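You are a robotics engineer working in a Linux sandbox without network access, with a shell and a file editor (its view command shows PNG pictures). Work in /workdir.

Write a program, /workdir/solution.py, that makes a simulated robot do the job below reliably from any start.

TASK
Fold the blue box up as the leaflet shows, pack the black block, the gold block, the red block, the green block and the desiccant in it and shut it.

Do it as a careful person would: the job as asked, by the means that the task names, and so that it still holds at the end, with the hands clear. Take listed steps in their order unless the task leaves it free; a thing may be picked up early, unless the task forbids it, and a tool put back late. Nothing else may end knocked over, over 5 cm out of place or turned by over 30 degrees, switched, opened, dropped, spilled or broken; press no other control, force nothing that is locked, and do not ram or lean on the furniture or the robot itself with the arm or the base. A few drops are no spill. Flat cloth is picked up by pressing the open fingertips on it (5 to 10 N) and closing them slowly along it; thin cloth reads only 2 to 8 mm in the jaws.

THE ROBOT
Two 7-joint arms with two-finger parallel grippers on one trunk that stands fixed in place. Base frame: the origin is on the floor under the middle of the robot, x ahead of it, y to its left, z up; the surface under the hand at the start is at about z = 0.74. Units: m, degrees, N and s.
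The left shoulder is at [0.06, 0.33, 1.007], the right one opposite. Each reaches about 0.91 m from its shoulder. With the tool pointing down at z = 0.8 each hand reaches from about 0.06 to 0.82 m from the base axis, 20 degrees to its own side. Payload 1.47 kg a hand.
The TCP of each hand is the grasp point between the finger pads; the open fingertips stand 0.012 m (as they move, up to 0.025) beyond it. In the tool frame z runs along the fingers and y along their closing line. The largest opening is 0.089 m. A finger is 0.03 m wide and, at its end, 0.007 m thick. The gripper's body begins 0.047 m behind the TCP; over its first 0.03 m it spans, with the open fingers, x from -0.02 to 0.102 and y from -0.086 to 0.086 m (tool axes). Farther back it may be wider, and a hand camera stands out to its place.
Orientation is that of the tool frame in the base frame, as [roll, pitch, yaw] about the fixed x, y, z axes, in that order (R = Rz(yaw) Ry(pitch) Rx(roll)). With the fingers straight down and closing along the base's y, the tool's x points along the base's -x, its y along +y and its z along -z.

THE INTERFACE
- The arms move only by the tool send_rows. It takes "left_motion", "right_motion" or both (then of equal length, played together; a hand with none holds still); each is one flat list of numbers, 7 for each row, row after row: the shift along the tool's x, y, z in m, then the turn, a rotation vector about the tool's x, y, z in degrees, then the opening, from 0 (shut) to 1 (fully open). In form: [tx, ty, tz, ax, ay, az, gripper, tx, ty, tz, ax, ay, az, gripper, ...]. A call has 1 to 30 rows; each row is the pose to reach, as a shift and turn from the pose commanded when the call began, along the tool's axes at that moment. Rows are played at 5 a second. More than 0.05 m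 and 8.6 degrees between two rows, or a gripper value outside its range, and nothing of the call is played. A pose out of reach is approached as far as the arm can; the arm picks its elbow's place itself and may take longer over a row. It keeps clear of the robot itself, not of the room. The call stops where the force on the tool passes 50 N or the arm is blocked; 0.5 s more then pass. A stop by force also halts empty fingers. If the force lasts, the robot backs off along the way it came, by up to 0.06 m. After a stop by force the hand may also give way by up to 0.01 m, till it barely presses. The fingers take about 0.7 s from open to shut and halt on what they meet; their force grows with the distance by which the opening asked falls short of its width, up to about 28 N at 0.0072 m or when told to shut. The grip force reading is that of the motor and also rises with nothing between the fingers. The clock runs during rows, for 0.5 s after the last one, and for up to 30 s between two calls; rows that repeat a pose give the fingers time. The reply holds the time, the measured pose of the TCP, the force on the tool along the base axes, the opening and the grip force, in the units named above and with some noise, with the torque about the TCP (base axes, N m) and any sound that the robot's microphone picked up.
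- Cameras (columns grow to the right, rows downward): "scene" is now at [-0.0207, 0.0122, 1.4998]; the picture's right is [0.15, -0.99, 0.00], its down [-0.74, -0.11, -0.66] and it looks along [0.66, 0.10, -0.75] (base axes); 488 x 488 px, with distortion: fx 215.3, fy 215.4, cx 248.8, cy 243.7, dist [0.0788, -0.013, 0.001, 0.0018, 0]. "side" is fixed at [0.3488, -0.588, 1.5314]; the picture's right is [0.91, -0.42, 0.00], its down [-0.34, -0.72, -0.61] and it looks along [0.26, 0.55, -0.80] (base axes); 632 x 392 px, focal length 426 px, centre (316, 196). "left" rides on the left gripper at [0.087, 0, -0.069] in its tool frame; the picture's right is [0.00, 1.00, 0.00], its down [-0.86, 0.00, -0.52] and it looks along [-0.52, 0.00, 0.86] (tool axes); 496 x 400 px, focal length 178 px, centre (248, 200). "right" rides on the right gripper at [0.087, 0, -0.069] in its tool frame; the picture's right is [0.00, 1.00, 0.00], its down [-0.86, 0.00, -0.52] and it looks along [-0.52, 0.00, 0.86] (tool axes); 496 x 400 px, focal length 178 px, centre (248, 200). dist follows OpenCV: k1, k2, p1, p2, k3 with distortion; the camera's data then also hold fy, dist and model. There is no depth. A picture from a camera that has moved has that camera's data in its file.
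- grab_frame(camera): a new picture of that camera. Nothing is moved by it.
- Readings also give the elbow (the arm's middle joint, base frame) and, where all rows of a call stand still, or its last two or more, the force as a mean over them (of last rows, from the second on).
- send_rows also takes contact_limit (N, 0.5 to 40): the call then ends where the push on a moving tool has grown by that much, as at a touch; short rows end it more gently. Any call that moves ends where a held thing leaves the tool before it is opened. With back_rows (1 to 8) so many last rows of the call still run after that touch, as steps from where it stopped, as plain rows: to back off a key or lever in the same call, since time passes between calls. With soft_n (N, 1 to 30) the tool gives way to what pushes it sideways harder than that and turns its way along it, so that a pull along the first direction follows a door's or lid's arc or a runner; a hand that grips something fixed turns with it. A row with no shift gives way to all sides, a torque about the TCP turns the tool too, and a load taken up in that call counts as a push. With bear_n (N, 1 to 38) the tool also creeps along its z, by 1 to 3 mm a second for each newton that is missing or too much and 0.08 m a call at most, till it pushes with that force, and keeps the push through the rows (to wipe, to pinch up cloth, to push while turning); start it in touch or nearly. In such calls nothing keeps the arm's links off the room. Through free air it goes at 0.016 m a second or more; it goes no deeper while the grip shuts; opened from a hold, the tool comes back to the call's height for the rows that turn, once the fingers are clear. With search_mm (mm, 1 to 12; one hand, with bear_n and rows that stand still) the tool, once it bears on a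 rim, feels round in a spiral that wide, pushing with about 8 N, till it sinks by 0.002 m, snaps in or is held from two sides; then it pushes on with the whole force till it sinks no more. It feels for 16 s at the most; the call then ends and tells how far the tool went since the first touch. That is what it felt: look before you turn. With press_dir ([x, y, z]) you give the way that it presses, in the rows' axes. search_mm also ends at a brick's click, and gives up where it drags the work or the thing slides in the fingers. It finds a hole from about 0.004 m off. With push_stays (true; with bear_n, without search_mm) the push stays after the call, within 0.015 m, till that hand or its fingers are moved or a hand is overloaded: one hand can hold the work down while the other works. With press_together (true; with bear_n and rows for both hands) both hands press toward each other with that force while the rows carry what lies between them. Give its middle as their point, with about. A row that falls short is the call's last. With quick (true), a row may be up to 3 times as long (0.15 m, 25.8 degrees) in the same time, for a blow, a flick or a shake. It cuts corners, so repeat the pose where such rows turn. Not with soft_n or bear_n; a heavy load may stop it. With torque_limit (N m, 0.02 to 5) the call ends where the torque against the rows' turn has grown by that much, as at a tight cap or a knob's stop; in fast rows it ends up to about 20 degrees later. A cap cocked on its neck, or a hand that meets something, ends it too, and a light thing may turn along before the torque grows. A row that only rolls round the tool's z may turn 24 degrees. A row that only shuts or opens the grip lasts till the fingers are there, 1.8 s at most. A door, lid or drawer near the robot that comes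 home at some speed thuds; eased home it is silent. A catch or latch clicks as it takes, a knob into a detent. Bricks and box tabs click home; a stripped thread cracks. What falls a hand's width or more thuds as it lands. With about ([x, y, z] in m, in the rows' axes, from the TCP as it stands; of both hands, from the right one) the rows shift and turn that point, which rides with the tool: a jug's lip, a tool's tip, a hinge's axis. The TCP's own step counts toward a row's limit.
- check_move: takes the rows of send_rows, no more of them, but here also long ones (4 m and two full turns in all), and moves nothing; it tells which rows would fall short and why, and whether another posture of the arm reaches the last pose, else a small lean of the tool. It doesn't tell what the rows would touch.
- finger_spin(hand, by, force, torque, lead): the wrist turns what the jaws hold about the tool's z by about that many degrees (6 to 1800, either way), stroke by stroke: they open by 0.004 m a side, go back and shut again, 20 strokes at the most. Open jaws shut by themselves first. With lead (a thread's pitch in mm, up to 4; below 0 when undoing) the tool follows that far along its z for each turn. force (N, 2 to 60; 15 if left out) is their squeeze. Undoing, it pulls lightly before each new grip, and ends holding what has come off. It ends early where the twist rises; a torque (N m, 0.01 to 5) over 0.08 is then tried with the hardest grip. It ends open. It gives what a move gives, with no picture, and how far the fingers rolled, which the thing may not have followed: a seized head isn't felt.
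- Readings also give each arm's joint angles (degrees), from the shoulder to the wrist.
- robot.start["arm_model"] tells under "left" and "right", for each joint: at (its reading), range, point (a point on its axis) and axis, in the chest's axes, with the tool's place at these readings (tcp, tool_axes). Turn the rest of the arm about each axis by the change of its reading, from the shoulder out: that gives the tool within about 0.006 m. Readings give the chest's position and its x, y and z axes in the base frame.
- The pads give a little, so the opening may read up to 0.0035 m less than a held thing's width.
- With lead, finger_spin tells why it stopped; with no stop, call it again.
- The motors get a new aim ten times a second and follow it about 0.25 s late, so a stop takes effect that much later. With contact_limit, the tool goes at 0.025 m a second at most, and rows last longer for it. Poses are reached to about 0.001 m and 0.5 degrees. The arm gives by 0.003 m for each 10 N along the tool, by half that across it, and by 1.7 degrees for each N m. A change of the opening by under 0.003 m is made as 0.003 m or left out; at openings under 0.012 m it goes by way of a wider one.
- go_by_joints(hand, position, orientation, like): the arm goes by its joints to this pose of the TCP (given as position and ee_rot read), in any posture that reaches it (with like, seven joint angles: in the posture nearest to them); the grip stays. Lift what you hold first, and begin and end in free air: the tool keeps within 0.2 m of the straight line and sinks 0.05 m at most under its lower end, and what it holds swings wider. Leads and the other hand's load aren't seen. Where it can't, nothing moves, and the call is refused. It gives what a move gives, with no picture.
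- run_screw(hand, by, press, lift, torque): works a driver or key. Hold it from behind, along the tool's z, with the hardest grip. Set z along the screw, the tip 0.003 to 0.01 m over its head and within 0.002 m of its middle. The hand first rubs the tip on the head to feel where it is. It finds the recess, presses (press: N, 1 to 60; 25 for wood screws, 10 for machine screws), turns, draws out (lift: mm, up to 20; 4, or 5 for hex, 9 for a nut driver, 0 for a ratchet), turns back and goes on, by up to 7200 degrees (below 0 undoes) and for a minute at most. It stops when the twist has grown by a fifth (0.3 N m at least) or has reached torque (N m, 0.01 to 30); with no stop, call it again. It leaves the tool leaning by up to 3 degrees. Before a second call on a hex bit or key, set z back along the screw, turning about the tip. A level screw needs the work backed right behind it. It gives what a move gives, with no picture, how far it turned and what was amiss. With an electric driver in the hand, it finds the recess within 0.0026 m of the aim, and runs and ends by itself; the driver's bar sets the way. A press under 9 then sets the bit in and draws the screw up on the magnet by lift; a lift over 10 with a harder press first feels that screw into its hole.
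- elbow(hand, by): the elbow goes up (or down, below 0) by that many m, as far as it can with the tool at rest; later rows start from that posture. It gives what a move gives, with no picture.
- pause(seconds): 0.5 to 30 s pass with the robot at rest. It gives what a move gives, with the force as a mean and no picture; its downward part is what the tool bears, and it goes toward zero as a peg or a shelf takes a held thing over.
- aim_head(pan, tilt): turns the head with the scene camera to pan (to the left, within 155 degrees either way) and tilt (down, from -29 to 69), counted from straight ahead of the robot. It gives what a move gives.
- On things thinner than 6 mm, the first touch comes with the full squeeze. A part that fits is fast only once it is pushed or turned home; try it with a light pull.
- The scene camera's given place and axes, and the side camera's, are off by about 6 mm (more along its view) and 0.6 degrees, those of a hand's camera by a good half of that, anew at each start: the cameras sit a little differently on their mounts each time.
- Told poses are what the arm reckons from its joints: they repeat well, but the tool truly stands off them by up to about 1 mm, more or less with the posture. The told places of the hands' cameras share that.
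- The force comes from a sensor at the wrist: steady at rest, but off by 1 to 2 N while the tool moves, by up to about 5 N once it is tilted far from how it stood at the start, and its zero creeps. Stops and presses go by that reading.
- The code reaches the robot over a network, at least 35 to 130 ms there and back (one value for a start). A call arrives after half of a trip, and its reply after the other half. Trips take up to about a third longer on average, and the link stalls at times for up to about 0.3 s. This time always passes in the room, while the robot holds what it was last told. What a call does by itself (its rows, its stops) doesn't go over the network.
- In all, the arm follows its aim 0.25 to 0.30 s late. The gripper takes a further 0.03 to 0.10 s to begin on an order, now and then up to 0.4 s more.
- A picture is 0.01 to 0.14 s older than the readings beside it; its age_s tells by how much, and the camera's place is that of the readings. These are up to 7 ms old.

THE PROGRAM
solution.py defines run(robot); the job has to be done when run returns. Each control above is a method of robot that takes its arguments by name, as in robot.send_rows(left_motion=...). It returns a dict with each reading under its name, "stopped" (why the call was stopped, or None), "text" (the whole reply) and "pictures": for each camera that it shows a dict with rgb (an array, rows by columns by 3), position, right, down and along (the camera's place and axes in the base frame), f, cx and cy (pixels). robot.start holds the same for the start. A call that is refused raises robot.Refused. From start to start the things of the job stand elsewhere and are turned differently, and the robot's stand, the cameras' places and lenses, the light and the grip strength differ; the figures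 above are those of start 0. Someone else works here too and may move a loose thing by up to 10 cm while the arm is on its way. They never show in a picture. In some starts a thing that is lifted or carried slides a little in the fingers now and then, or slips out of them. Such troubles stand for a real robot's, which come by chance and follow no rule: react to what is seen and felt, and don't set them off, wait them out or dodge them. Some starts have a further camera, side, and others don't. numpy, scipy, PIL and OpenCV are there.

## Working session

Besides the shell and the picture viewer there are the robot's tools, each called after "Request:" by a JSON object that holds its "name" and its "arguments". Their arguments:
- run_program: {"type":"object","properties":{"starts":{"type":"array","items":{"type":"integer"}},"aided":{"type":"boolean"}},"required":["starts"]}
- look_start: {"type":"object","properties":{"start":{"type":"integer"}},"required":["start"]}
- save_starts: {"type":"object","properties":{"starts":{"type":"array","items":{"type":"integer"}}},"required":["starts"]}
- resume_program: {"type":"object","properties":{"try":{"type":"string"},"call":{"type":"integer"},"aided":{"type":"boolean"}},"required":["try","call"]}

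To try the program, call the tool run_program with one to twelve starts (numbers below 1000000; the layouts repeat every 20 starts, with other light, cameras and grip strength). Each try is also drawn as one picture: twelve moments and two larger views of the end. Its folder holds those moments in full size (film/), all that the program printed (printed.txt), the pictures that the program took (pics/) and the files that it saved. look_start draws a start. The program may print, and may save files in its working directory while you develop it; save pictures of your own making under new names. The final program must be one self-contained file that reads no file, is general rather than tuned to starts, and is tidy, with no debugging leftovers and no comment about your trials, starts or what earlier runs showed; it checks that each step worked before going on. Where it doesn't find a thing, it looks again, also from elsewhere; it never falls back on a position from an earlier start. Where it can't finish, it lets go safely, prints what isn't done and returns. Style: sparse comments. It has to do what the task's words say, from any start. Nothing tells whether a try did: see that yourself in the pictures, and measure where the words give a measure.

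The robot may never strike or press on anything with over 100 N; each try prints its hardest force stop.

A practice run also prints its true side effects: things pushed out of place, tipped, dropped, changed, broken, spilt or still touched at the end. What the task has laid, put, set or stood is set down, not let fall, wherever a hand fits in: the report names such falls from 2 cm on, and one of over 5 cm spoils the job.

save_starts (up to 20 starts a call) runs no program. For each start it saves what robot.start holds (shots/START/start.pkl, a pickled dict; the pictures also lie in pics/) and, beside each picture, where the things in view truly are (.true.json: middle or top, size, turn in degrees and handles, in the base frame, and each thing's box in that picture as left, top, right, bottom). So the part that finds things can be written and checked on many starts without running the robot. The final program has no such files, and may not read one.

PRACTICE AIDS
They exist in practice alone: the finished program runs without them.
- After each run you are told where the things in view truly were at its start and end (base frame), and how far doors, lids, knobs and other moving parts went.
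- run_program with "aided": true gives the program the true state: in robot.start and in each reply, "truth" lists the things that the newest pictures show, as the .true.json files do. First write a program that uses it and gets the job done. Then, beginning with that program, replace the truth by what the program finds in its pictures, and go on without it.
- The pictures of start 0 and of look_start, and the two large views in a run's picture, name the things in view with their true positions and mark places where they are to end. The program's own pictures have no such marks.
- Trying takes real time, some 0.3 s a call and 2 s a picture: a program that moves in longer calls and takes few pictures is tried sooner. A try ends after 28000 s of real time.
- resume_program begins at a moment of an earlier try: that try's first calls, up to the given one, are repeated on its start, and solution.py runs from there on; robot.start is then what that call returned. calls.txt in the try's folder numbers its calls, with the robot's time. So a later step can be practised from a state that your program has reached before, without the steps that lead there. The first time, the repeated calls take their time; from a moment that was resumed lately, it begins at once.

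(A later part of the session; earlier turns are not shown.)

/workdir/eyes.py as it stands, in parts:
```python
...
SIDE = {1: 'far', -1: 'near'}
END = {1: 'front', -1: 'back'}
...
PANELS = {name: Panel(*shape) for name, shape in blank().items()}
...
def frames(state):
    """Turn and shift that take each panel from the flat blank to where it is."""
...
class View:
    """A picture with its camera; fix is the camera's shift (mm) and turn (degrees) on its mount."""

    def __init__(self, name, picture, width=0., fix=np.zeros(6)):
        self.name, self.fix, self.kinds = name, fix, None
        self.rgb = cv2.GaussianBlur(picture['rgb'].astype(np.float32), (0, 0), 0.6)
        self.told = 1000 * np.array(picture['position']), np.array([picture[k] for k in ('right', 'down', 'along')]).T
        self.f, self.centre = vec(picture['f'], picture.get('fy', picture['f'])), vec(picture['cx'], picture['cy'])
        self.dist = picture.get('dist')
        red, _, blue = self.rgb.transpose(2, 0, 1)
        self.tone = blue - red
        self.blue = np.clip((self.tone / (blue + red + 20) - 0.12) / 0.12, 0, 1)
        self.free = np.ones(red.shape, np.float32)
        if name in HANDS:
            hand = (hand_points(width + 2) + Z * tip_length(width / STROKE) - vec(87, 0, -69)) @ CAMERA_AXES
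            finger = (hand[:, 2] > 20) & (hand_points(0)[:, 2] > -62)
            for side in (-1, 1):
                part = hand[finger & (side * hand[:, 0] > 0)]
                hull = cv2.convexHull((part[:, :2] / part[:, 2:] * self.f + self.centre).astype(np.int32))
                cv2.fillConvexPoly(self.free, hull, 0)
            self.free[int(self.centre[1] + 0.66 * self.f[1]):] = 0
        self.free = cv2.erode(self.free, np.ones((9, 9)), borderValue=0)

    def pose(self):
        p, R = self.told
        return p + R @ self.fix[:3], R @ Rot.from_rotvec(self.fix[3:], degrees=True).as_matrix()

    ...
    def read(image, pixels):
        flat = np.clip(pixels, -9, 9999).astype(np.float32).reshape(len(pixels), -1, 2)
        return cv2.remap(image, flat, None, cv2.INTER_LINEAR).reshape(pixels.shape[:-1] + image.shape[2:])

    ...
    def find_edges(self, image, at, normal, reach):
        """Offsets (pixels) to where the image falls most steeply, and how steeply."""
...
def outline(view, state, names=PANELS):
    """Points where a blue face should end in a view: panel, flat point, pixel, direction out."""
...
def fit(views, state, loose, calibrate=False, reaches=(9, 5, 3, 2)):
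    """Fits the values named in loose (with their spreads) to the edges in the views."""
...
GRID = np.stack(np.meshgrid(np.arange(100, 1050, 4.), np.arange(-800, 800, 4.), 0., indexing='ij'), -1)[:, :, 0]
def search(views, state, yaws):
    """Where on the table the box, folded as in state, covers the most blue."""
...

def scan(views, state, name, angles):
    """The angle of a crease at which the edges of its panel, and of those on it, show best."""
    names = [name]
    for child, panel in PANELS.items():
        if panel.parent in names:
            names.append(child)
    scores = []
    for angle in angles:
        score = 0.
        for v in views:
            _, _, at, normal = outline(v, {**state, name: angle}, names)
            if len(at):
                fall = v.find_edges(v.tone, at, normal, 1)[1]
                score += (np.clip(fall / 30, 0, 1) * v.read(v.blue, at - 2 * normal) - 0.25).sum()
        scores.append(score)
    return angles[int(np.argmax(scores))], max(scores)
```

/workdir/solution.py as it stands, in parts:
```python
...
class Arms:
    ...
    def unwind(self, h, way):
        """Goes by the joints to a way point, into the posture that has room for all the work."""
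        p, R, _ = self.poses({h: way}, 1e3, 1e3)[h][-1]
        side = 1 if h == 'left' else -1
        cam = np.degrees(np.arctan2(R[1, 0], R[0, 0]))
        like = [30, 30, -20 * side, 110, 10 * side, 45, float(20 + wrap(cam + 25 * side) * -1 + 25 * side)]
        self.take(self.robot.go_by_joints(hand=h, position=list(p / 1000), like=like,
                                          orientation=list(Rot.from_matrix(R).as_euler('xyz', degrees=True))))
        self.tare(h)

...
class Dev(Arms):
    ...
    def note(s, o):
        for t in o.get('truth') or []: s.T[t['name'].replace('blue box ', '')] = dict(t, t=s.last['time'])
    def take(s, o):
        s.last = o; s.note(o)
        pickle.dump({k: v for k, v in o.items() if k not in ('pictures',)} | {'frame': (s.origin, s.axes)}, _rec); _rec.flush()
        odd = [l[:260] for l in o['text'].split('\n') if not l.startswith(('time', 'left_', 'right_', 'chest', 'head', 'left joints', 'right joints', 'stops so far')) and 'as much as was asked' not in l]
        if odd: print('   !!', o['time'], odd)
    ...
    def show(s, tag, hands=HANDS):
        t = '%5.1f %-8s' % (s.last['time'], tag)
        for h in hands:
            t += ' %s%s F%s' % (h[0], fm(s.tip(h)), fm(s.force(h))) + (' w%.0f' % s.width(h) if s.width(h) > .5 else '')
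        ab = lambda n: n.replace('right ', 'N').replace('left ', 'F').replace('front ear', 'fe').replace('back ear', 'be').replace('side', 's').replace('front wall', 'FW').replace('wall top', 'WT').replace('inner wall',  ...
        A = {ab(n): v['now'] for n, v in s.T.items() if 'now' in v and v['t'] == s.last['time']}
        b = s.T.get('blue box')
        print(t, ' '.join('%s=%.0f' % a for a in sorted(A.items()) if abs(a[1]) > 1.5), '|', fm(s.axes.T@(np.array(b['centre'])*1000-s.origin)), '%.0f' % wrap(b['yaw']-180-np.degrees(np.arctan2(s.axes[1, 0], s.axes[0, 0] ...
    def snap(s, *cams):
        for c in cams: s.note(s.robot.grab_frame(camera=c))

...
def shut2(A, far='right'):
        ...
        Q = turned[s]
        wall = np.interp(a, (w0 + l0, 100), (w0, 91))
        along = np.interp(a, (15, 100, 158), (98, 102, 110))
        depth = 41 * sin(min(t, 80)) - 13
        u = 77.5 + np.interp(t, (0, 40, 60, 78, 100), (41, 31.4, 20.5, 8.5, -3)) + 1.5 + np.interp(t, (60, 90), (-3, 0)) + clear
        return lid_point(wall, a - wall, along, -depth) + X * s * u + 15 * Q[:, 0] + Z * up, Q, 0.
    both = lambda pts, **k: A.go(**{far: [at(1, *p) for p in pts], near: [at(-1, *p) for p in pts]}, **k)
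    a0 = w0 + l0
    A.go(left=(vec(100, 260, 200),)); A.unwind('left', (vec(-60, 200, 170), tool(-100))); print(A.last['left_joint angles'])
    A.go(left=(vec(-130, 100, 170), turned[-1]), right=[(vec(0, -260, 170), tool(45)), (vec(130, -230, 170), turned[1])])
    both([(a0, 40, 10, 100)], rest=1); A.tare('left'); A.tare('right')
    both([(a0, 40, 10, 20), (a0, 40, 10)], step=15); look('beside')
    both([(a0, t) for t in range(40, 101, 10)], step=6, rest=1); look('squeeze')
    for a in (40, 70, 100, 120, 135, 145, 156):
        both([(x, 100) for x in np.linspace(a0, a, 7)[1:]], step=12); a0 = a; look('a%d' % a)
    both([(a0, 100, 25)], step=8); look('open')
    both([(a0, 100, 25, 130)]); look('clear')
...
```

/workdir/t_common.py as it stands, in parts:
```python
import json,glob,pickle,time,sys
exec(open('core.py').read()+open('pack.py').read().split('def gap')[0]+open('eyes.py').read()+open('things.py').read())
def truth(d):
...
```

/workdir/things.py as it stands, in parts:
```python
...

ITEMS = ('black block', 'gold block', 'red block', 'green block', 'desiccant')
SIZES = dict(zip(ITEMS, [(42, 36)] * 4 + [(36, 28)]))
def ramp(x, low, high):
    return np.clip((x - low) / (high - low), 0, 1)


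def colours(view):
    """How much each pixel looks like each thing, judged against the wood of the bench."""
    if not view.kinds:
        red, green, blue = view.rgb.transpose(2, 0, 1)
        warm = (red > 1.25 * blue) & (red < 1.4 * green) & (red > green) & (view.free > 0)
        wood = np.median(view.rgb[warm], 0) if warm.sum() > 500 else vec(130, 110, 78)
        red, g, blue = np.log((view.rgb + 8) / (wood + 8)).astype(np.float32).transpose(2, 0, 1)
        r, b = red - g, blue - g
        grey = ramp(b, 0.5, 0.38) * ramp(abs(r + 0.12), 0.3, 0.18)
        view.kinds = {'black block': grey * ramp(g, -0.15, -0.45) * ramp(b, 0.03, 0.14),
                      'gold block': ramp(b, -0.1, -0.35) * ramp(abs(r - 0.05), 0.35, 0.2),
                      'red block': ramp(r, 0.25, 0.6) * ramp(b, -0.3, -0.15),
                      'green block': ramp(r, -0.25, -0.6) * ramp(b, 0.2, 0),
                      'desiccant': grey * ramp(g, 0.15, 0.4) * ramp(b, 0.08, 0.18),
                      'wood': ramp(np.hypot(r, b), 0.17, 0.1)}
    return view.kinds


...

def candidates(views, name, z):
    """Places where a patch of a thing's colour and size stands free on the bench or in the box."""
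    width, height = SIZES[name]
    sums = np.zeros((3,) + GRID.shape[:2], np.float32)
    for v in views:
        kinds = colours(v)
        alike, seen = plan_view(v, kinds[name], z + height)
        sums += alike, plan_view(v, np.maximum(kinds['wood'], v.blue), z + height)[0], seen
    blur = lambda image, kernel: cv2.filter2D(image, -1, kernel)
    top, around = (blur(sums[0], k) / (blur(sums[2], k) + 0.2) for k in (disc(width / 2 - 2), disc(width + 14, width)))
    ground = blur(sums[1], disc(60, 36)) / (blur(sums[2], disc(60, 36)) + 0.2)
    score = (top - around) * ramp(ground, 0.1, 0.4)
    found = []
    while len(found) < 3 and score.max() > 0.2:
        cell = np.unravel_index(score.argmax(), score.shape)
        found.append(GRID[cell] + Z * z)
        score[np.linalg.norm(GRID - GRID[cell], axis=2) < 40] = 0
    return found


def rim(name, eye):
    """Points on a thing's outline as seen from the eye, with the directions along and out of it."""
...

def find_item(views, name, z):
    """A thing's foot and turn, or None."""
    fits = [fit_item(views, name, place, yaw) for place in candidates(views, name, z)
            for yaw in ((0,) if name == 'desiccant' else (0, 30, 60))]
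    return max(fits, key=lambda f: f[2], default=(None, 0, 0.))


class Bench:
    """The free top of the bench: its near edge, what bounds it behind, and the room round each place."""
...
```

```bash
cd /workdir && cat > core.py <<'EOF'
"""Folds the blue roll-end box from its flat blank, packs it and shuts it.

Lengths are in mm. Most places are given in the box's frame: the origin is under the middle of its
base, u (x) runs across it away from the robot, v (y) toward its front wall, and z up from the bench.
"""
import re
import numpy as np
import cv2
from scipy.optimize import least_squares
from scipy.spatial.transform import Rotation as Rot

HANDS = ('left', 'right')
OTHER = {'left': 'right', 'right': 'left'}
OWN = {'left': 1, 'right': -1}
X, Y, Z = np.eye(3)
STROKE = 88.8


class Mishap(Exception):
    """A step went wrong and may be tried again."""


class Failed(Exception):
    """The job can't be finished."""


def vec(*a):
    return np.array(a, float)


def cos(a):
    return np.cos(np.radians(a))


def sin(a):
    return np.sin(np.radians(a))


def bearing(p):
    return np.degrees(np.arctan2(p[1], p[0]))


def wrap(a, period=360.):
    return (a + period / 2) % period - period / 2


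def turn(axis, deg):
    return Rot.from_rotvec(np.radians(deg) * np.asarray(axis, float)).as_matrix()


# ---------------------------------------------------------------- the hands

def tool(cam, lean=0., toward=0.):
    """Fingers down, camera at azimuth cam, wrist leaning toward an azimuth."""
    return turn(vec(-sin(toward), cos(toward), 0), lean) @ turn(Z, cam) @ np.diag([1., -1, -1])


def tip_length(g):
    """How far the fingertips stand beyond the TCP at an opening."""
    return np.sqrt(52.5 ** 2 - (44.4 * g - 9.7) ** 2) - 27.4


def pad(point, R, g, side):
    """Way point that puts the end of the pad on the given side at a point."""
    y = R[:, 1] * np.sign(R[:, 1] @ side)
    return np.asarray(point, float) - y * g * STROKE / 2, R, g


def hand_points(width):
    """Points on the outline of a hand, in the tool's axes from its tip."""
    s = np.arange(0, 80, 5.)
    out = width / 2 + np.interp(s, (0, 18, 22, 40, 46, 52, 61), (6.7, 6.7, 12.5, 13, 20, 30, 38))
    points = [(x, side * y, -d) for d, y in zip(s, out) for side in (-1, 1) for x in (-15, -5, 5, 15)]
    points += [(x, side * width / 2, 0) for side in (-1, 1) for x in (-15, 0, 15)]
    for d in np.arange(60, 260, 12.):
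        a, b = np.interp(d, (60, 90, 160), (22, 24, 48)), np.interp(d, (60, 90, 110), (45, 58, 48))
        points += [(a * np.clip(1.2 * cos(t), -1, 1), b * sin(t), -d) for t in range(0, 360, 30)]
    points += [(x, y, -d) for x in (72, 87, 102) for y in (-16, 0, 16) for d in (70, 85, 102)]
    points += [(x, 0, -d) for x, d in ((65, 105), (55, 120), (45, 135))]
    return np.array(points, float)


class Arms:
    """Moves the fingertips through way points (tip, axes, opening) in a movable frame."""

    def __init__(self, robot):
        self.robot, self.last, self.heard = robot, robot.start, ''
        self.origin, self.axes = np.zeros(3), np.eye(3)
        self.aim = {h: self.measured(h) for h in HANDS}
        self.grip = {h: min(1., self.width(h) / STROKE) for h in HANDS}
        self.zero = {h: np.zeros(3) for h in HANDS}
        chest, axes = np.array(self.last['chest position']), np.array(self.last['chest axes'])
        self.shoulder = {h: 1000 * (chest + axes.T @ self.last['arm_model'][h]['point'][0]) for h in HANDS}

    def call(self, name, **args):
        try:
            self.last = getattr(self.robot, name)(**args)
        except self.robot.Refused as refusal:
            raise Mishap(str(refusal))
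        self.heard += ' '.join(re.findall(r'heard: (.*)', self.last['text']))

    def measured(self, h):
        return (1000 * np.array(self.last[h + '_position']),
                Rot.from_euler('xyz', self.last[h + '_ee_rot'], degrees=True).as_matrix())

    def width(self, h):
        return 1000 * self.last[h + '_width']

    def force(self, h):
        return self.axes.T @ (np.array(self.last[h + '_ft_force']) - self.zero[h])

    def tare(self, *hands):
        """In free air: take the pose as read for the pose commanded, and zero the force."""
        for h in hands:
            self.aim[h] = self.measured(h)
            self.zero[h] = np.array(self.last[h + '_ft_force'])

    def inside(self, point):
        return self.axes.T @ (point - self.origin)

    def local(self, p, R, g):
        return self.inside(p + R[:, 2] * tip_length(g)), self.axes.T @ R, g

    def way(self, h, measured=False):
        return self.local(*self.measured(h) if measured else self.aim[h], self.grip[h])

    def tip(self, h):
        return self.way(h, True)[0]

    def stretch(self, h, way, frame=None):
        """How far the arm is from being stretched out at a way point."""
        origin, axes = frame or (self.origin, self.axes)
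        z = axes @ way[1][:, 2]
        wrist = origin + axes @ way[0] - z * (247 + tip_length(way[2])) - self.shoulder[h]
        return 640 - np.hypot(np.linalg.norm(np.cross(wrist, z), axis=-1) - 76, wrist @ z)

    def poses(self, ways, step, twist):
        paths = {}
        for h, points in ways.items():
            path = [self.way(h)]
            for w in [points] if isinstance(points, tuple) else points:
                w = [old if new is None else new for new, old in zip(tuple(w) + (None, None), path[-1])]
                path.append((np.asarray(w[0], float), w[1], w[2]))
            paths[h] = path
        count = max(map(len, paths.values()))
        out = {h: [] for h in paths}
        for i in range(1, count):
            legs = {h: (p[min(i - 1, len(p) - 1)], p[min(i, len(p) - 1)]) for h, p in paths.items()}
            spin = {h: Rot.from_matrix(a[1].T @ b[1]).as_rotvec() for h, (a, b) in legs.items()}
            n = max(max(np.linalg.norm(b[0] - a[0]) / step, np.degrees(np.linalg.norm(spin[h])) / twist,
                        abs(b[2] - a[2]) / 0.25) for h, (a, b) in legs.items())
            if n < 1e-3 and i < count - 1:
                continue
            n = max(1, int(np.ceil(n - 1e-6)))
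            for h, (a, b) in legs.items():
                for t in np.arange(1, n + 1) / n:
                    R = a[1] @ Rot.from_rotvec(spin[h] * t).as_matrix()
                    g = a[2] + (b[2] - a[2]) * t
                    p = a[0] + (b[0] - a[0]) * t - R[:, 2] * tip_length(g)
                    out[h].append((self.origin + self.axes @ p, self.axes @ R, g))
        return out

    def rows(self, h, poses):
        p0, R0 = self.aim[h]
        return [float(x) for p, R, g in poses for x in
                (*R0.T @ (p - p0) / 1000, *Rot.from_matrix(R0.T @ R).as_rotvec(degrees=True), np.clip(g, 0, 1))]

    def go(self, step=35., twist=8., rest=0, carrying=False, slack=4., **ways):
        """Plays the ways of one hand or both; a stop, or falling short by more than slack, is a mishap."""
        poses = {h: p + p[-1:] * rest for h, p in self.poses(ways, step, twist).items()}
        while any(poses.values()):
            part = {h: p[:24] for h, p in poses.items()}
            self.call('send_rows', **{h + '_motion': self.rows(h, p) for h, p in part.items()})
            stop = self.last['stopped']
            row = re.search(r'row (\d+)', stop or '')
            for h, p in part.items():
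                played = min(int(row.group(1)) if row else 24, len(p))
                short = re.search(h + r' hand out of reach.*', self.last['text'])
                self.aim[h] = self.measured(h) if stop or short else p[-1][:2]
                self.grip[h] = p[played - 1][2]
                poses[h] = poses[h][played:] or (p[-1:] if stop else [])
            if stop and (carrying or 'held thing' not in stop):
                raise Mishap(stop)
            if 1000 * max(map(float, re.findall(r'short by ([\d.]+) m', self.last['text'])), default=0) > slack:
                raise Mishap('a hand fell short of its aim')

    def shift(self, h, by, g=None, **args):
        self.go(**{h: (self.way(h)[0] + by, None, g)}, **args)

    def wait(self, seconds=0.5):
        self.call('pause', seconds=seconds)

    def posture(self, h, R):
        """The tool's tilt, and the camera's azimuth in the base frame as the wrist has to count it."""
        tilt = Rot.align_vectors([-R[:, 2]], [Z])[0]
        cam = bearing(self.axes @ tilt.inv().as_matrix() @ R[:, 0])
        return np.append(tilt.as_rotvec(), wrap(cam + 25 * OWN[h]) - 25 * OWN[h])

    def swing(self, h, R):
        """Orientations on the way to R that turn the camera round as the wrist allows."""
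        ends = self.posture(h, self.way(h)[1]), self.posture(h, R)
        return [Rot.from_rotvec(e[:3]).as_matrix() @ self.axes.T @ tool(e[3]) for e in np.linspace(*ends, 5)[1:]]

    def wound(self, h):
        """Whether the shoulder is bent the way in which its first joint ends before the arm is stretched."""
        q = self.last[h + '_joint angles']
        return q[1] < 0 and (abs(q[0]) > 50 or q[1] < -8) or abs(q[4]) > 130

    def unwind(self, h):
        side, height = OWN[h], max(self.measured(h)[0][2], self.origin[2] + 220)
        cam = np.clip(self.posture(h, self.way(h)[1])[3], -90, 90)
        spot = vec(*(self.shoulder[h] + vec(440, side * 30, 0))[:2], height)
        p, R = self.way(h)[0], self.swing(h, self.axes.T @ tool(cam))
        p, goal = vec(*p[:2], height - self.origin[2]), self.inside(spot)
        self.go(**{h: [(p,)] + [(p + (goal - p) * (i + 1) / 4, Q) for i, Q in enumerate(R)]}, step=45, slack=60)
        self.call('go_by_joints', hand=h, position=list((spot + vec(70, 0, -30)) / 1000),
                  orientation=[180., 0., float(cam)], like=[-4., 12., 0., 105., 0., 62., float(side * cam - 4)])
        self.tare(h)

    def travel(self, height=130., far=(), **goals):
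        """Takes hands up, over and to a point above their goals, keeping them apart while they turn."""
        self.go(**{h: (vec(*self.way(h)[0][:2], max(self.way(h)[0][2], height)),) for h in HANDS}, step=45, slack=60)
        goals = {h: goals.get(h, self.way(h)) for h in HANDS}
        for h in HANDS:
            if self.wound(h) and (h in far or self.stretch(h, goals[h]) < 150):
                self.unwind(h)
        middle = sum(g[0][1] for g in goals.values()) / 2
        ways = {}
        for h in HANDS:
            a, (b, R, g) = self.way(h)[0], goals[h]
            b = vec(*b[:2], max(b[2], height))
            c, d = (vec(p[0], middle + OWN[h] * max(OWN[h] * (p[1] - middle), 140), p[2]) for p in (a, b))
            ways[h] = [(c,)] + [(c + (d - c) * (i + 1) / 4, Q, g) for i, Q in enumerate(self.swing(h, R))] + [(b,)]
        self.go(**ways, step=45, twist=8.4, rest=1, slack=60)
        self.tare(*HANDS)

    def lower(self, h, way, **args):
        """Goes to a way point, slowly over the last stretch."""
        p = self.way(h)[0]
        gap = np.linalg.norm(way[0] - p)
        near = [(way[0] + (p - way[0]) * d / gap,) + tuple(way[1:]) for d in (36, 16, 6) if d < gap]
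        self.go(**{h: near + [way]}, rest=1, **args)

    def press(self, h, point, R, force=25., bias=(0, 0, 0), g=0.):
        """Bears down on the card at a point, with no sideways drag but bias."""
        point = np.asarray(point, float) + Z * (15 * abs(R[2, 0]) + 5 * abs(R[2, 1]))
        self.lower(h, (point + Z * 8, R, g))
        self.tare(h)
        self.go(**{h: (point - Z * 2, R, g)}, step=5, rest=1)
        for goal in (0.6 * force,) + (force,) * 5:
            f = self.force(h) + np.asarray(bias) * goal / force
            more = goal - f[2]
            drag = f * (1 + max(more, 0) / max(f[2], 8.))
            if goal == force and abs(more) < 2.5 and np.hypot(*f[:2]) < 2.5:
                break
            self.shift(h, vec(*np.clip(0.7 * drag[:2], -8, 8), -np.clip(more / 2.2, -5, 5)), rest=1)

    def release(self, h, up=90):
        self.go(**{h: (self.tip(h) + Z * 2,)}, step=4)
        self.shift(h, Z * up, slack=30)
EOF
cat > job.py <<'EOF'


# ---------------------------------------------------------------- keeping track of the box

class Job(Arms):
    def __init__(self, robot):
        super().__init__(robot)
        self.box = {**dict.fromkeys(PANELS, 0.), 'x': 480., 'y': 0., 'z': 740., 'yaw': 0.}
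        self.fix, self.wood, self.items, self.packed = {}, {}, {}, {}
        self.bench, self.views, self.worked = None, [], set()
        self.adopt(self.box)

    def adopt(self, box):
        self.box = box
        self.axes, self.origin = frames(box)['base']

    def look(self, *cameras):
        views = []
        for name in cameras or HANDS:
            self.call('grab_frame', camera=name)
            views.append(View(name, self.last['pictures'][name], self.width(name) if name in HANDS else 0.,
                              self.fix.get(name, np.zeros(6)), self.wood.get(name)))
        return views

    def top(self):
        """A height at which the hands pass over the box."""
        return max(130., 35 + max((PANELS[n].corners @ R.T + t)[:, 2].max() for n, (R, t) in frames(self.box).items()) - self.box['z'])

    def hover(self, height=170., u=0., cams=None):
        goals = {}
        for h, v in zip(HANDS, (120, -180)):
            cam = self.posture(h, self.way(h)[1])[3] if cams is None else -OWN[h] * cams
            goals[h] = vec(u, v, max(height, self.top())), self.axes.T @ tool(cam), self.grip[h] if cams is None else 0.
        self.travel(self.top(), **goals)

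    def survey(self):
        """Finds the blank, calibrates the hands' cameras on it, and maps the bench."""
        views = [View(n, p, self.width(n) if n in HANDS else 0.) for n, p in self.last['pictures'].items() if n != 'side']
        for pan in (0, 35, -35, None):
            box, area = search(views, self.box, np.arange(-60, 61, 3.))
            if area > 60000:
                break
            if pan is None:
                raise Failed('the blank is not in sight')
            self.call('aim_head', pan=pan, tilt=50)
            views += self.look('scene')
        self.adopt({**box, 'yaw': 0., 'y': box['y'] + 70 * (1 - cos(box['yaw']))})
        for h in HANDS:
            if self.last[h + '_joint angles'][1] < -8:
                self.unwind(h)
        for _ in range(3):
            views = []
            for height, u, cams in ((220, 70, 165), (200, 50, 90), (150, 10, 0)):
                self.hover(height, u, cams)
                views += self.look()
            box, share = fit(views, search(views, box, box['yaw'] + np.arange(-30, 31, 3.))[0], dict(x=20, y=20, z=1, yaw=5), True)
            self.adopt(box)
            self.note('survey %.2f' % share, *[fm(v.fix) for v in views[:2]])  #D
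            if share > 0.85:
                break
        else:
            raise Failed("the blank doesn't show its whole outline")
        for h in HANDS:
            own = [v for v in views if v.name == h]
            ring = np.vstack([v.read(v.rgb, at + 9 * normal) for v in own for _, _, at, normal in [outline(v, box)]])
            self.fix[h], self.wood[h] = own[0].fix, np.median(ring[ring[:, 0] / (ring[:, 2] + 1) >= np.median(ring[:, 0] / (ring[:, 2] + 1))], 0)
            for v in own:
                v.wood = self.wood[h]
        self.spot(views, ITEMS)
        self.bench = Bench(views, box, self.items)

    def spot(self, views, names):
        """Notes where the things are that show well enough in the views."""
        for name in names:
            place, yaw, share = find_item(views, name, self.box['z'], self.origin)
            self.note_item(name, place, yaw, share)  #D
            if share > 0.5:
                self.items[name] = place, yaw
            else:
                self.items.pop(name, None)

    def locate(self, *creases, views=None):
        """Measures where the box is and how the creases named stand; True if it was found where expected."""
        self.views = views = views or self.look()
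        self.worked |= set(creases)
        loose = {**dict(x=10, y=10, yaw=3), **dict.fromkeys(sorted(self.worked), 3)}
        best = (self.box, 0.)
        for lost in (False, True):
            box = search(views, self.box, self.box['yaw'] + np.arange(-32, 33, 4.))[0] if lost else self.box
            box = fit(views, box, dict(x=10, y=10, yaw=3), reaches=(12, 6, 3))[0]
            for name in creases:
                box = scan(views, box, name)
            best = max(best, fit(views, box, loose, reaches=(6, 3, 2)), key=lambda f: f[1])
            if best[1] > 0.7:
                break
        self.note_box(*best)  #D
        if best[1] < 0.55:
            raise Mishap('the box is not as expected')
        moved = np.hypot(best[0]['x'] - self.box['x'], best[0]['y'] - self.box['y'])
        self.adopt(best[0])
        return moved < 12

    def station(self, holder, spot, R, force, worker, start, bias=(0, 0, 0)):
        """Puts one hand down on the base to hold it, and the other above where it is to begin."""
        self.travel(self.top(), (worker,), **{holder: (vec(*spot, 0), R, 0.), worker: start})
        if not self.locate():
            raise Mishap('the box has been moved')
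        self.press(holder, (*spot, 3), R, force, bias)
        self.locate()
EOF
python3 - <<'EOF'
s=open('eyes.py').read()
s=s.replace("width=0., fix=np.zeros(6)):\n        self.name, self.fix, self.kinds = name, fix, None","width=0., fix=np.zeros(6), wood=None):\n        self.name, self.fix, self.wood, self.kinds = name, fix, wood, None")
s=s[:s.index('def scan')]+'''def scan(views, state, name):
    """Turns a crease to where the edges of its panel, and of those on it, show best."""
    names = [name]
    for child, panel in PANELS.items():
        if panel.parent in names:
            names.append(child)

    def support(angle):
        score = 0.
        for v in views:
            _, _, at, normal = outline(v, {**state, name: angle}, names)
            if len(at):
                fall = v.find_edges(v.tone, at, normal, 2)[1]
                score += (np.clip(fall / 30, 0, 1) * v.read(v.blue, at - 3 * normal) - 0.25).sum()
        return score

    return {**state, name: max(np.arange(0, 126, 1. if 'lid' in names else 3.), key=support)}
'''
open('eyes.py','w').write(s)
s=open('things.py').read()
a=s.index("        red, green, blue = view.rgb"); b=s.index("        grey = ")
s=s[:a]+'''        red, g, blue = np.log((view.rgb + 8) / (view.wood + 8)).astype(np.float32).transpose(2, 0, 1)
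        r, b = red - g, blue - g
'''+s[b:]
s=s.replace("def candidates(views, name, z):","def candidates(views, name, z, near):").replace("    score = (top - around) * ramp(ground, 0.1, 0.4)\n","    score = (top - around) * ramp(ground, 0.1, 0.4) * (abs(GRID - near - vec(140, -50, 0)) < (340, 520, 1e4)).all(2)\n")
s=s.replace("def find_item(views, name, z):","def find_item(views, name, z, near):").replace("candidates(views, name, z)\n","candidates(views, name, z, near)\n")
open('things.py','w').write(s)
EOF
cat > dev.py <<'EOF'

import pickle
_log = open('log.txt', 'w'); _rec = open('rec.pkl', 'wb')
def print(*a): _log.write(' '.join(str(x) for x in a)+'\n'); _log.flush()
def fm(a): return '['+' '.join('%.0f' % x if abs(x) >= 20 else '%.1f' % x for x in a)+']'
def short(n): return ''.join(w[0] for w in n.split()).upper() if ' ' in n else n

class Dev(Job):
    def __init__(s, robot):
        s.T = {}; super().__init__(robot); s.keep(robot.start)
    def keep(s, o):
        for t in o.get('truth') or []:
            s.T[t['name'].replace('blue box ', '').replace('left', 'far').replace('right', 'near').replace('lid wing', 'wing').replace('lid flap', 'flap')] = dict(t, t=o['time'])
    def call(s, name, **args):
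        try: super().call(name, **args)
        except Mishap as e: print('   REFUSED', name, e); raise
        o = s.last; s.keep(o); s.calls = getattr(s, 'calls', 0) + 1
        pickle.dump({k: v for k, v in o.items() if k != 'pictures' or name == 'grab_frame'} | {'call': name, 'box': s.box, 'fix': s.fix, 'wood': s.wood, 'T': {k: v for k, v in s.T.items() if o['time'] - v['t'] < 1}}, _rec); _rec.flush()
        odd = [l[:200] for l in o['text'].split('\n') if not l.startswith(('time', 'left_', 'right_', 'chest', 'head', 'left joints', 'right joints', 'stops so far')) and 'as much as was asked' not in l]
        if odd and name not in ('grab_frame', 'go_by_joints'): print('   !!', o['time'], odd)
    def fresh(s): return {k: v for k, v in s.T.items() if s.last['time'] - v['t'] < 0.9}
    def note(s, tag, *more, hands=(), names=()):
        T = s.fresh()
        print('%5.1f' % s.last['time'], tag, *more, *['%s%s F%s w%.0f' % (h[0], fm(s.tip(h)), fm(s.force(h)), s.width(h)) for h in hands],
              *['%s=%.0f' % (short(n), T[n]['now']) for n in names if n in T])
    def note_box(s, box, share):
        T = s.fresh(); b = T.get('blue box')
        e = fm([box['x'] - 1000 * b['centre'][0], box['y'] - 1000 * b['centre'][1], wrap(box['yaw'] - b['yaw'] + 180)]) if b else ''
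        bad = ['%s=%.0f/%s' % (short(n), box[n], '%.0f' % T[n]['now'] if n in T else '') for n in PANELS if n != 'base' and (abs(box[n] - s.shown.get(n, 0)) > 3 or n in T and abs(box[n] - T[n]['now']) > 3.5)]
        s.shown = dict(box)
        print('%5.1f' % s.last['time'], ' box', fm([box['x'], box['y'], box['yaw']]), '%.2f' % share, e, *bad)
    shown = {}
    def note_item(s, name, place, yaw, share):
        t = s.T.get(name)
        print('   ', name[:5], '%.2f' % share, *([] if place is None else [fm(place[:2]), fm([*(place[:2] - 1000 * vec(*t['centre'][:2])), wrap(yaw - t['yaw'], 90) * (name != 'desiccant')]) if t else '']))
    def unwind(s, h):
        q = s.last[h + '_joint angles']; super().unwind(h); s.note('unwind', h, fm(q[:3]), fm(s.last[h + '_joint angles']))
EOF
cat > fold.py <<'EOF'


# ---------------------------------------------------------------- making room

def side_poses(s, worker):
    """The worker's and the holder's axes for folding a side, and where the holder presses."""
    k = OWN[worker]
    if s > 0:
        return tool(-90 * k, 8, 0), tool(90 * k, 25, 180 + 10 * k), (-40, 0)
    return tool(-90 * k, 8, 180), tool(0, 30, -80 * k), (30, -20 * k)


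def side_worker(job, s, frame=None):
    reach = {h: job.stretch(h, (X * s * 116, side_poses(s, h)[0], 0.5), frame) for h in HANDS}
    return max(HANDS, key=lambda h: reach[h] + 10 * (h == 'left') * s), max(reach.values())


def make_room(job):
    """Slides the blank to where it lies on the bench, within reach and clear of other things."""
    edge = np.vstack([p.rim[p.cut][::2] for p in PANELS.values()])
    fingers = np.array([(u, v, 0) for u, v in ((162, -20), (162, 20), (152, 115), (152, -110), (145, -225), (-20, 222), (20, 222), (-20, -385), (20, -385))])

    def room(pose, points):
        points = points @ turn(Z, pose[2]).T + vec(*pose[:2], 0)
        clear = [np.linalg.norm((points - place)[:, :2], axis=1) - 28 for place, _ in job.items.values()]
        return np.min([job.bench.room(points)] + clear, 0)

    def cost(pose):
        frame = vec(*pose[:2], job.box['z']), turn(Z, pose[2])
        reach = [side_worker(job, 1, frame)[1], job.stretch('left', (vec(135, 120, 12), tool(0), 0), frame),
                 job.stretch('right', (vec(135, -120, 12), tool(0), 0), frame), job.stretch('right', (vec(-40, 0, 5), tool(0), 0), frame)]
        over = job.bench.edge + 14 - (edge @ frame[1].T)[:, 0].min() - pose[0]
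        return (np.maximum(12 - room(pose, edge), 0).max() + np.maximum(8 - room(pose, fingers), 0).max() + 0.3 * max(over, 0)
                + max(35 - min(reach), 0) * 0.5 + 0.25 * abs(pose[2]) + 0.02 * np.hypot(*(pose - now)[:2]))

    now = vec(job.box['x'], job.box['y'], job.box['yaw'])
    goal = min((vec(job.bench.edge + x, now[1] + y, yaw) for x in range(110, 211, 10) for y in range(-100, 101, 10) for yaw in (-5, 0, 5)), key=cost)
    job.note('room', fm(now), '%.1f' % cost(now), fm(goal), '%.1f' % cost(goal), 'edge', job.bench.edge)  #D
    if cost(now) < cost(goal) + 3:
        return False
    first = lambda via: min(room(p, edge).min() for p in np.r_[np.linspace(now, via, 5)[1:], np.linspace(via, goal, 8)])
    via = max((now + (goal - now) * (a, b, c) - vec(back, 0, 0) for a in (0, 1) for b in (0, 1) for c in (0, 1) for back in (0, 20)),
              key=lambda p: min(first(p), 15) - 0.02 * (np.linalg.norm(p - now) + np.linalg.norm(goal - p)))
    h = max(HANDS, key=lambda h: job.stretch(h, (Y * -30, tool(0), 0)))
    other = vec(0, OWN[OTHER[h]] * 250 - 30, 170), tool(0), 0
    job.travel(**{h: (Y * -30, tool(0), 0.7), OTHER[h]: other})
    if not job.locate():
        return True
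    job.press(h, (0, -30, 3), tool(0), 12, g=0.7)
    p, R, _ = job.way(h)
    moves = [(job.inside(vec(*pose[:2], job.box['z'])), turn(Z, pose[2] - job.box['yaw'])) for pose in (via, goal)]
    job.go(**{h: [(t + Q @ p, Q @ R) for t, Q in moves]}, step=10, twist=2.5, rest=1)
    job.release(h)
    job.adopt({**job.box, **dict(zip(('x', 'y', 'yaw'), goal))})
    job.hover()
    job.locate()
    return True


# ---------------------------------------------------------------- folding the tray

class Flap:
    """A panel beyond a crease, worked by the pad of one hand's outer finger."""

    def __init__(self, job, h, hinge, out, length, R):
        self.job, self.h, self.hinge, self.out, self.length, self.R = job, h, np.array(hinge, float), out, length, R
        self.floor = self.depth = 0.

    def at(self, r, z, g=0.5, lean=0., side=1):
        R = turn(np.cross(Z, self.out), lean) @ self.R
        return pad(self.hinge + self.out * r + Z * z, R, g, self.out * side)

    def go(self, way, **args):
        self.job.go(**{self.h: way}, **args)

    def where(self, measured=True):
        tip, R, g = self.job.way(self.h, measured)
        p = 2 * tip - pad(tip, R, g, self.out)[0] - self.hinge
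        return vec(p @ self.out, p[2])

    def force(self):
        f = self.job.force(self.h)
        return vec(f @ self.out, f[2])

    def feel_floor(self):
        r = self.length + 7
        self.go(self.at(r, 70))
        self.job.lower(self.h, self.at(r, 6))
        self.job.tare(self.h)
        for z in (0.5, -1, -2.5, -4):
            self.go(self.at(r, z), step=3, rest=1)
            if self.force()[1] > 1.5:
                self.floor = z + self.force()[1] / 3
                break
        self.job.note('  floor %.1f' % self.floor, fm(self.force()))  #D

    def lift(self, rest, push, to, follow=0.3):
        """Pushes against the panel's edge and carries it up by friction; gives the angle reached."""
        L = self.length
        r, z = L * cos(rest), self.floor + (1.5 if rest else -0.5)
        self.depth = max(0., L * sin(rest) - 2)
        self.go([self.at(L + 7, self.where()[1]), self.at(L + 7, z + 1), self.at(r + 2, z)], step=8)
        self.go(self.at(r - 0.85 * push, z), step=3)
        out = [fm(self.where()), fm(self.force())]  #D
        if not rest:
            self.hinge += self.out * np.clip(self.where()[0] - L, -4, 4)
        best, up = 0., vec(0, self.depth - self.floor)
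        for _ in range(12):
            angle, aim = bearing(self.where() + up), self.where(False) + up
            along = vec(cos(angle), sin(angle))
            out.append('%.0f:%.0f' % (angle, self.force() @ along))  #D
            if np.linalg.norm(self.force()) < 1:
                break
            best = angle
            if angle > to - 2:
                break
            goal = push * (np.interp(angle, (25, 50), (1, 0.55)) if rest else 1)
            aim = aim - along * np.clip(0.7 * (goal - self.force() @ along), -3, 3)
            rise = min(10., 1500 / L, to + 1 - angle) * vec(1, 2, 3) / 3
            self.go([self.at(*turn(Z, a)[:2, :2] @ aim - up, 0.5, -follow * max(0, angle + a - 15)) for a in rise], step=8)
        self.job.note('  lift', *out)  #D
        return best

    def erect(self, push, rest=0., first=26, to=52):
        """Stands the panel up from its resting angle."""
        L = self.length
        self.feel_floor()
        most = self.lift(0, push, first) if rest < 6 else 9 + 2 * min(rest, 40)
        for _ in range(3):
            self.job.wait(1)
            reached = self.lift(max(3., 0.5 * (most - 9)), push, to)
            most = max(most, reached)
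            if reached > to - 2:
                break
        else:
            raise Mishap("a panel didn't come up")
        self.go([self.at(L * cos(a) + 1.5 * sin(a) - np.interp(a, (55, 85), (5, 2)), L * sin(a) - self.depth - 3,
                         np.interp(a, (55, 75), (0.5, 0.35)), np.interp(a, (55, 85), (-10, -4))) for a in range(58, 89, 6)], step=6)

    def poke(self, a):
        r = self.length - 9
        return self.at(r * cos(a) + 1.5 * sin(a), 1.5 + r * sin(a) - 1.5 * cos(a), 0.35, np.interp(a, (95, 150), (-4, 5)))

    def overfold(self, over, force=0.):
        """Folds the standing panel far over, so that it springs back to about square."""
        self.go([self.poke(a) for a in np.linspace(95, over, 8)], step=8, rest=1)
        for _ in range(6):
            more = force - np.linalg.norm(self.force())
            if more < 0.7:
                break
            self.job.shift(self.h, -(self.out * 0.4 + Z) * min(5, more), rest=1)
        self.job.note('  over', hands=[self.h], names=['far side', 'near side', 'flap'])  #D
        self.job.wait(4)
        self.go([self.poke(a) for a in np.linspace(over, 75, 6)], step=12, rest=1)
        self.job.shift(self.h, Z * 70)


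def fold_side(job, s):
    name, worker = SIDE[s] + ' side', side_worker(job, s)[0]
    R, holding, spot = side_poses(s, worker)
    flap = Flap(job, worker, X * s * 81.5, X * s, 48, R)
    job.station(OTHER[worker], spot, holding, 30, worker, flap.at(55, 0), X * s * 3)
    if job.box[name] < 50:
        flap.erect(14, job.box[name])
    else:
        job.lower(worker, flap.poke(job.box[name] - 25))
        job.tare(worker)
    flap.overfold(148, 14)
    job.release(OTHER[worker])
    job.box[name] = 88.


def fold_ears(job, end):
    worker = 'left' if end > 0 else 'right'
    job.station(OTHER[worker], (-10, -30 * end), tool(0, 25, -90 * end), 15, worker, (vec(-110, 150 * end, 0), tool(0), 0.))
    for s in (-1, 1):
        name = f'{SIDE[s]} {END[end]} ear'
        if ear_is_in(job, name):
            continue
        side, over = job.box[SIDE[s] + ' side'], 144 if end > 0 else 164
        hinge, inward = vec(s * 81.5, 84.5 if end > 0 else -83.5, 1.5), vec(-s * sin(side - 2), 0, cos(side - 2))

        def at(a):
            R = tool(0, np.interp(a, (45, 100), (0, 10)), 90 + 90 * s)
            along, normal = Y * end * cos(a) + inward * sin(a), Y * end * sin(a) - inward * cos(a)
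            reach = 15 * abs(normal @ R[:, 0]) + 6.7 * abs(normal @ R[:, 1]) + max(0., 20 * normal @ R[:, 2])
            return np.linalg.solve([along, normal, Z], [38 + along @ hinge, 1.5 + reach + normal @ hinge, 12]), R, 0.

        start = job.box[name] - 26
        job.go(**{worker: (at(start)[0] + Z * 60, *at(start)[1:])})
        job.lower(worker, at(start))
        job.go(**{worker: [at(a) for a in np.linspace(start + 14, over, 14)]}, step=14, rest=15)
        job.note('  over', hands=[worker], names=[name])  #D
        job.go(**{worker: [at(a) for a in np.linspace(over, over / 2, 6)]}, step=14)
        job.shift(worker, Z * 60)
        job.box[name] = 0.58 * over
    job.release(OTHER[worker])


def ear_is_in(job, name):
    return job.box[name] > (74 if 'front' in name else 87)


FRONT = ('front wall', 'wall top', 'inner wall')


def fold_front(job):
    """Stands the front wall up and rolls it over the ears till its tabs click into the base."""
    flap = Flap(job, 'left', Y * 136, Y, 54.5, tool(0, 8, 90))
    job.station('right', (-10, -30), tool(0, 25, -90), 28, 'left', flap.at(61, 0), Y * 3)
    flap.erect(9, 0, 44)
    flap.R = tool(0)
    flap.go([flap.at(1.5, 36, 0.3), flap.at(1.5, 30, 0.3), flap.at(1.5, 30, 0)], step=8, rest=2)
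    job.note('  grip', hands=['left'], names=FRONT)  #D
    if job.width('left') < 1:
        raise Mishap("the front wall isn't in the fingers")
    flap.hinge -= Y * 49.5
    carry = lambda a: flap.at(49.5 * cos(a) + 1.5, 25 + 49.5 * sin(a), 0)
    flap.go([carry(a) for a in range(15, 91, 5)], step=6, rest=10)
    job.note('  up', hands=['left'], names=FRONT)  #D
    flap.go([carry(a) for a in (80, 70, 60)], step=8)
    job.shift('left', 0, 0.7)
    job.shift('left', vec(0, 10, 50))
    job.box.update(zip(FRONT, (50., 15., 30.)))
    job.locate(*FRONT)

    flap = Flap(job, 'left', (0, 0, 0), Y, 0, tool(0))
    flap.go([flap.at(162, 120, 0, 25), flap.at(162, 65, 0, 25)], rest=1)
    job.tare('left')

    def roll(a):
        wall = np.interp(a, (120, 165, 185), (72, 82, 89))
        top = vec(86.5 + 49.5 * cos(wall), 1.5 + 49.5 * sin(wall))
        bend = wall + np.interp(a, (120, 165, 225), (45, 70, 85))
        r, z = top + 7 * vec(cos(bend), sin(bend)) + 37 * vec(cos(a), sin(a)) + 1.5 * vec(sin(a), -cos(a))
        lean = np.interp(a, (180, 225), (25, 0))
        face = 88.5 + 45 * cos(wall) + np.interp(a, (135, 165), (8, 0))
        return flap.at(r, z, np.interp(a, (120, 150), (0, 1)) * (face - r) / cos(lean) / STROKE, lean, -1)

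    flap.go([flap.at(136, 72, 0, 25), flap.at(112, 85, 0, 25), roll(105), roll(120)], step=8)
    for a in range(135, 226, 15):
        flap.go([roll(a - 10), roll(a - 5), roll(a)], step=6)
        if a in (165, 195, 225): job.note('  roll%d' % a, hands=['left'], names=FRONT)  #D
        if job.force('left')[2] > 25:
            raise Mishap("the front wall doesn't roll over")
    flap.go(flap.at(50, 7, 38.5 / STROKE, 0, -1), step=5, rest=1)
    job.heard = ''
    flap.go([flap.at(88 if w else 83.3, 7, w / STROKE) for w in (28, 20, 14, 0)], step=3, rest=3)
    job.note('  pinch', hands=['left'], names=FRONT)  #D
    flap.go((vec(0, 83, 8), None, 0.4), rest=2)
    flap.go([(vec(0, 83, 70), tool(0), 0.4), (vec(0, 80, 60), tool(0), 0.)], rest=1)
    job.tare('left')
    for z in range(50, 34, -4):
        flap.go((vec(0, 80, z),), rest=1)
        if job.force('left')[2] > 22:
            break
    job.note('  seat', hands=['left'], names=FRONT)  #D
    job.shift('left', Z * 40)
    job.release('right')
    job.box.update(zip(FRONT, (89.5, 93.5, 85.5)))
    job.box.update({n: 90. for n in PANELS if 'side' in n or 'front ear' in n})
EOF
cat > main.py <<'EOF'


# ---------------------------------------------------------------- the job

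def back_off(job):
    """Lets go and lifts both hands clear."""
    for h in HANDS:
        job.aim[h] = job.measured(h)
    held = {h: (None, None, job.width(h) / STROKE + 0.15) for h in HANDS if job.width(h) > 1 and job.grip[h] * STROKE < job.width(h) - 1}
    if held:
        job.go(**held, rest=2)
    job.go(**{h: (job.way(h)[0] - job.way(h)[1][:, 2] * 60,) for h in HANDS}, step=15, slack=100)


def until(job, what, creases, done, step, *args, tries=4):
    """Repeats a step till a look at the box shows that it has worked."""
    for _ in range(tries):
        job.note('STEP', what)  #D
        try:
            step(job, *args)
        except Mishap as mishap:
            print(f'{what}: {mishap}')
            back_off(job)
            raise Failed('dev')  #D
        job.hover()
        job.locate(*creases)
        if done():
            return
        raise Failed('dev')  #D
    raise Failed(what + ' is not done')


def fold_tray(job):
    for _ in range(3):
        if not make_room(job):
            break
    for s in (1, -1):
        name = SIDE[s] + ' side'
        until(job, 'folding the ' + name, [name], lambda: job.box[name] > 80, fold_side, s)
    for end in (1, -1):
        ears = [f'{SIDE[s]} {END[end]} ear' for s in SIDE]
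        until(job, f'folding the {END[end]} ears', ears, lambda: all(ear_is_in(job, n) for n in ears), fold_ears, end)
    until(job, 'rolling the front wall', [], lambda: job.heard.count('click') > 1, fold_front)


def run(robot):
    job = Job(robot)
    job = Dev(robot)  #D
    try:
        job.survey()
        fold_tray(job)
    except (Failed, Mishap) as failure:
        print('Not done:', failure)
EOF
cat > mk.sh <<'EOF'
#!/bin/bash
cd /workdir; touch lid2.py pack2.py; cat core.py eyes.py things.py job.py dev.py fold.py lid2.py pack2.py main.py ${1:-} > solution.py; python3 -m py_compile solution.py && echo built
EOF
./mk.sh
```

```text
built
```

Request:
{"name": "run_program", "arguments": {"starts": [0], "aided": true}}

```text
start 0: the program crashed; ended at 16 s after 7 calls; force stops 0; side effects: none; picture: runs/054_start0/film.png
truly, at the start (base frame, m): blue box middle [0.521, -0.017, 0.741], turned 147.0 degrees; black block middle [0.739, 0.1, 0.758], turned -96.0 degrees; blue box inside top [0.52, -0.019, 0.743], turned 147.0 degrees; gold block middle [0.771, 0.278, 0.758], turned -31.0 degrees; red block middle [0.743, 0.029, 0.758], turned -79.0 degrees; green block middle [0.738, -0.087, 0.758], turned -122.0 degrees; desiccant middle [0.691, -0.18, 0.754], turned 65.0 degrees; blue box right front ear middle [0.494, 0.135, 0.741], turned to -0.0 degrees (shut 90.0, open 0.0); blue box inner wall middle [0.612, 0.122, 0.741], turned to -0.0 degrees (shut 90.0, open 0.0); blue box wall top middle [0.597, 0.099, 0.741], turned to -0.0 degrees (shut 90.0, open 0.0); blue box front wall middle [0.582, 0.076, 0.741], turned to -0.0 degrees (shut 90.0, open 0.0); blue box lid middle [0.403, -0.199, 0.741], turned to -0.0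 degrees (shut 90.0, open 0.0); blue box back wall middle [0.46, -0.111, 0.741], turned to -0.0 degrees (shut 90.0, open 0.0); blue box left lid wing middle [0.481, -0.255, 0.741], turned to 0.0 degrees (shut 90.0, open 0.0); blue box right lid wing middle [0.32, -0.15, 0.741], turned to 0.0 degrees (shut 90.0, open 0.0); blue box lid flap middle [0.347, -0.284, 0.741], turned to 0.0 degrees (shut 90.0, open 0.0)
truly, at the end (base frame, m): blue box middle [0.521, -0.017, 0.741], turned 147.0 degrees; black block middle [0.739, 0.1, 0.758], turned -96.0 degrees; blue box inside top [0.52, -0.019, 0.743], turned 147.0 degrees; gold block middle [0.771, 0.278, 0.758], turned -31.0 degrees; red block middle [0.743, 0.029, 0.758], turned -79.0 degrees; green block middle [0.738, -0.087, 0.758], turned -122.0 degrees; desiccant middle [0.691, -0.18, 0.754], turned 65.0 degrees; blue box wall top middle [0.597, 0.099, 0.741], turned to -0.0 degrees (shut 90.0, open 0.0); blue box inner wall middle [0.612, 0.122, 0.741], turned to -0.0 degrees (shut 90.0, open 0.0); blue box front wall middle [0.582, 0.076, 0.741], turned to -0.0 degrees (shut 90.0, open 0.0); blue box left back ear middle [0.549, -0.168, 0.741], turned to 0.0 degrees (shut 90.0, open 0.0); blue box right front ear middle [0.494, 0.135, 0.741], turned to -0.0 degrees (shut 90.0, open 0.0); blue box left side middle [0.61, -0.075, 0.741], turned to -0.0 degrees (shut 90.0, open 0.0); blue box left front ear middle [0.671, 0.019, 0.741], turned to -0.0 degrees (shut 90.0, open 0.0); blue box left lid wing middle [0.481, -0.255, 0.741], turned to 0.0 degrees (shut 90.0, open 0.0); blue box back wall middle [0.46, -0.111, 0.741], turned to -0.0 degrees (shut 90.0, open 0.0)
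truly, parts that move: blue box right front ear turns from 90 (shut) to 0 (open) degrees: -0 at the start, -0 to -0 on the way, -0 at the end; blue box inner wall turns from 90 (shut) to 0 (open) degrees: -0 at the start, -0 to -0 on the way, -0 at the end; blue box wall top turns from 90 (shut) to 0 (open) degrees: -0 at the start, -0 to -0 on the way, -0 at the end; blue box front wall turns from 90 (shut) to 0 (open) degrees: -0 at the start, -0 to -0 on the way, -0 at the end; blue box lid turns from 90 (shut) to 0 (open) degrees: -0 at the start, -0 to -0 on the way, -0 at the end; blue box back wall turns from 90 (shut) to 0 (open) degrees: -0 at the start, -0 to -0 on the way, -0 at the end; blue box left lid wing turns from 90 (shut) to 0 (open) degrees: 0 at the start, 0 to 0 on the way, 0 at the end; blue box right lid wing turns from 90 (shut) to 0 (open) degrees: 0 at the start, 0 to 0 on the way, 0 at the end
Traceback (most recent call last):
  File "solution.py", line 1087, in run
    job.survey()
    ~~~~~~~~~~^^
  File "solution.py", line 685, in survey
    views += self.look()
             ~~~~~~~~~^^
  File "solution.py", line 650, in look
    self.call('grab_frame', camera=name)
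    ~~~~~~~~~^^^^^^^^^^^^^^^^^^^^^^^^^^^
  File "solution.py", line 756, in call
    o = s.last; s.keep(o); s.calls = getattr(s, 'calls', 0) + 1
                ~~~~~~^^^
  File "solution.py", line 752, in keep
    s.T[t['name'].replace('blue box ', '').replace('left', 'far').replace('right', 'near').replace('lid wing', 'wing').replace('lid flap', 'flap')] = dict(t, t=o['time'])
                                                                                                                                                                ~^^^^^^^^
KeyError: 'time'
```

```bash
cd /workdir && d=$(ls -d runs/* | tail -1); cat $d/log.txt; tail -5 $d/printed.txt
```

```text
  6.2 unwind left [123 -38 -91] [-4.6 8.4 1.3 109 -0.2 63 -93]
 11.5 unwind right [81 -28 -49] [-3.7 6.9 0.4 103 -0.1 70 -93]
                ~~~~~~^^^
  File "solution.py", line 752, in keep
    s.T[t['name'].replace('blue box ', '').replace('left', 'far').replace('right', 'near').replace('lid wing', 'wing').replace('lid flap', 'flap')] = dict(t, t=o['time'])
                                                                                                                                                                ~^^^^^^^^
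KeyError: 'time'
```

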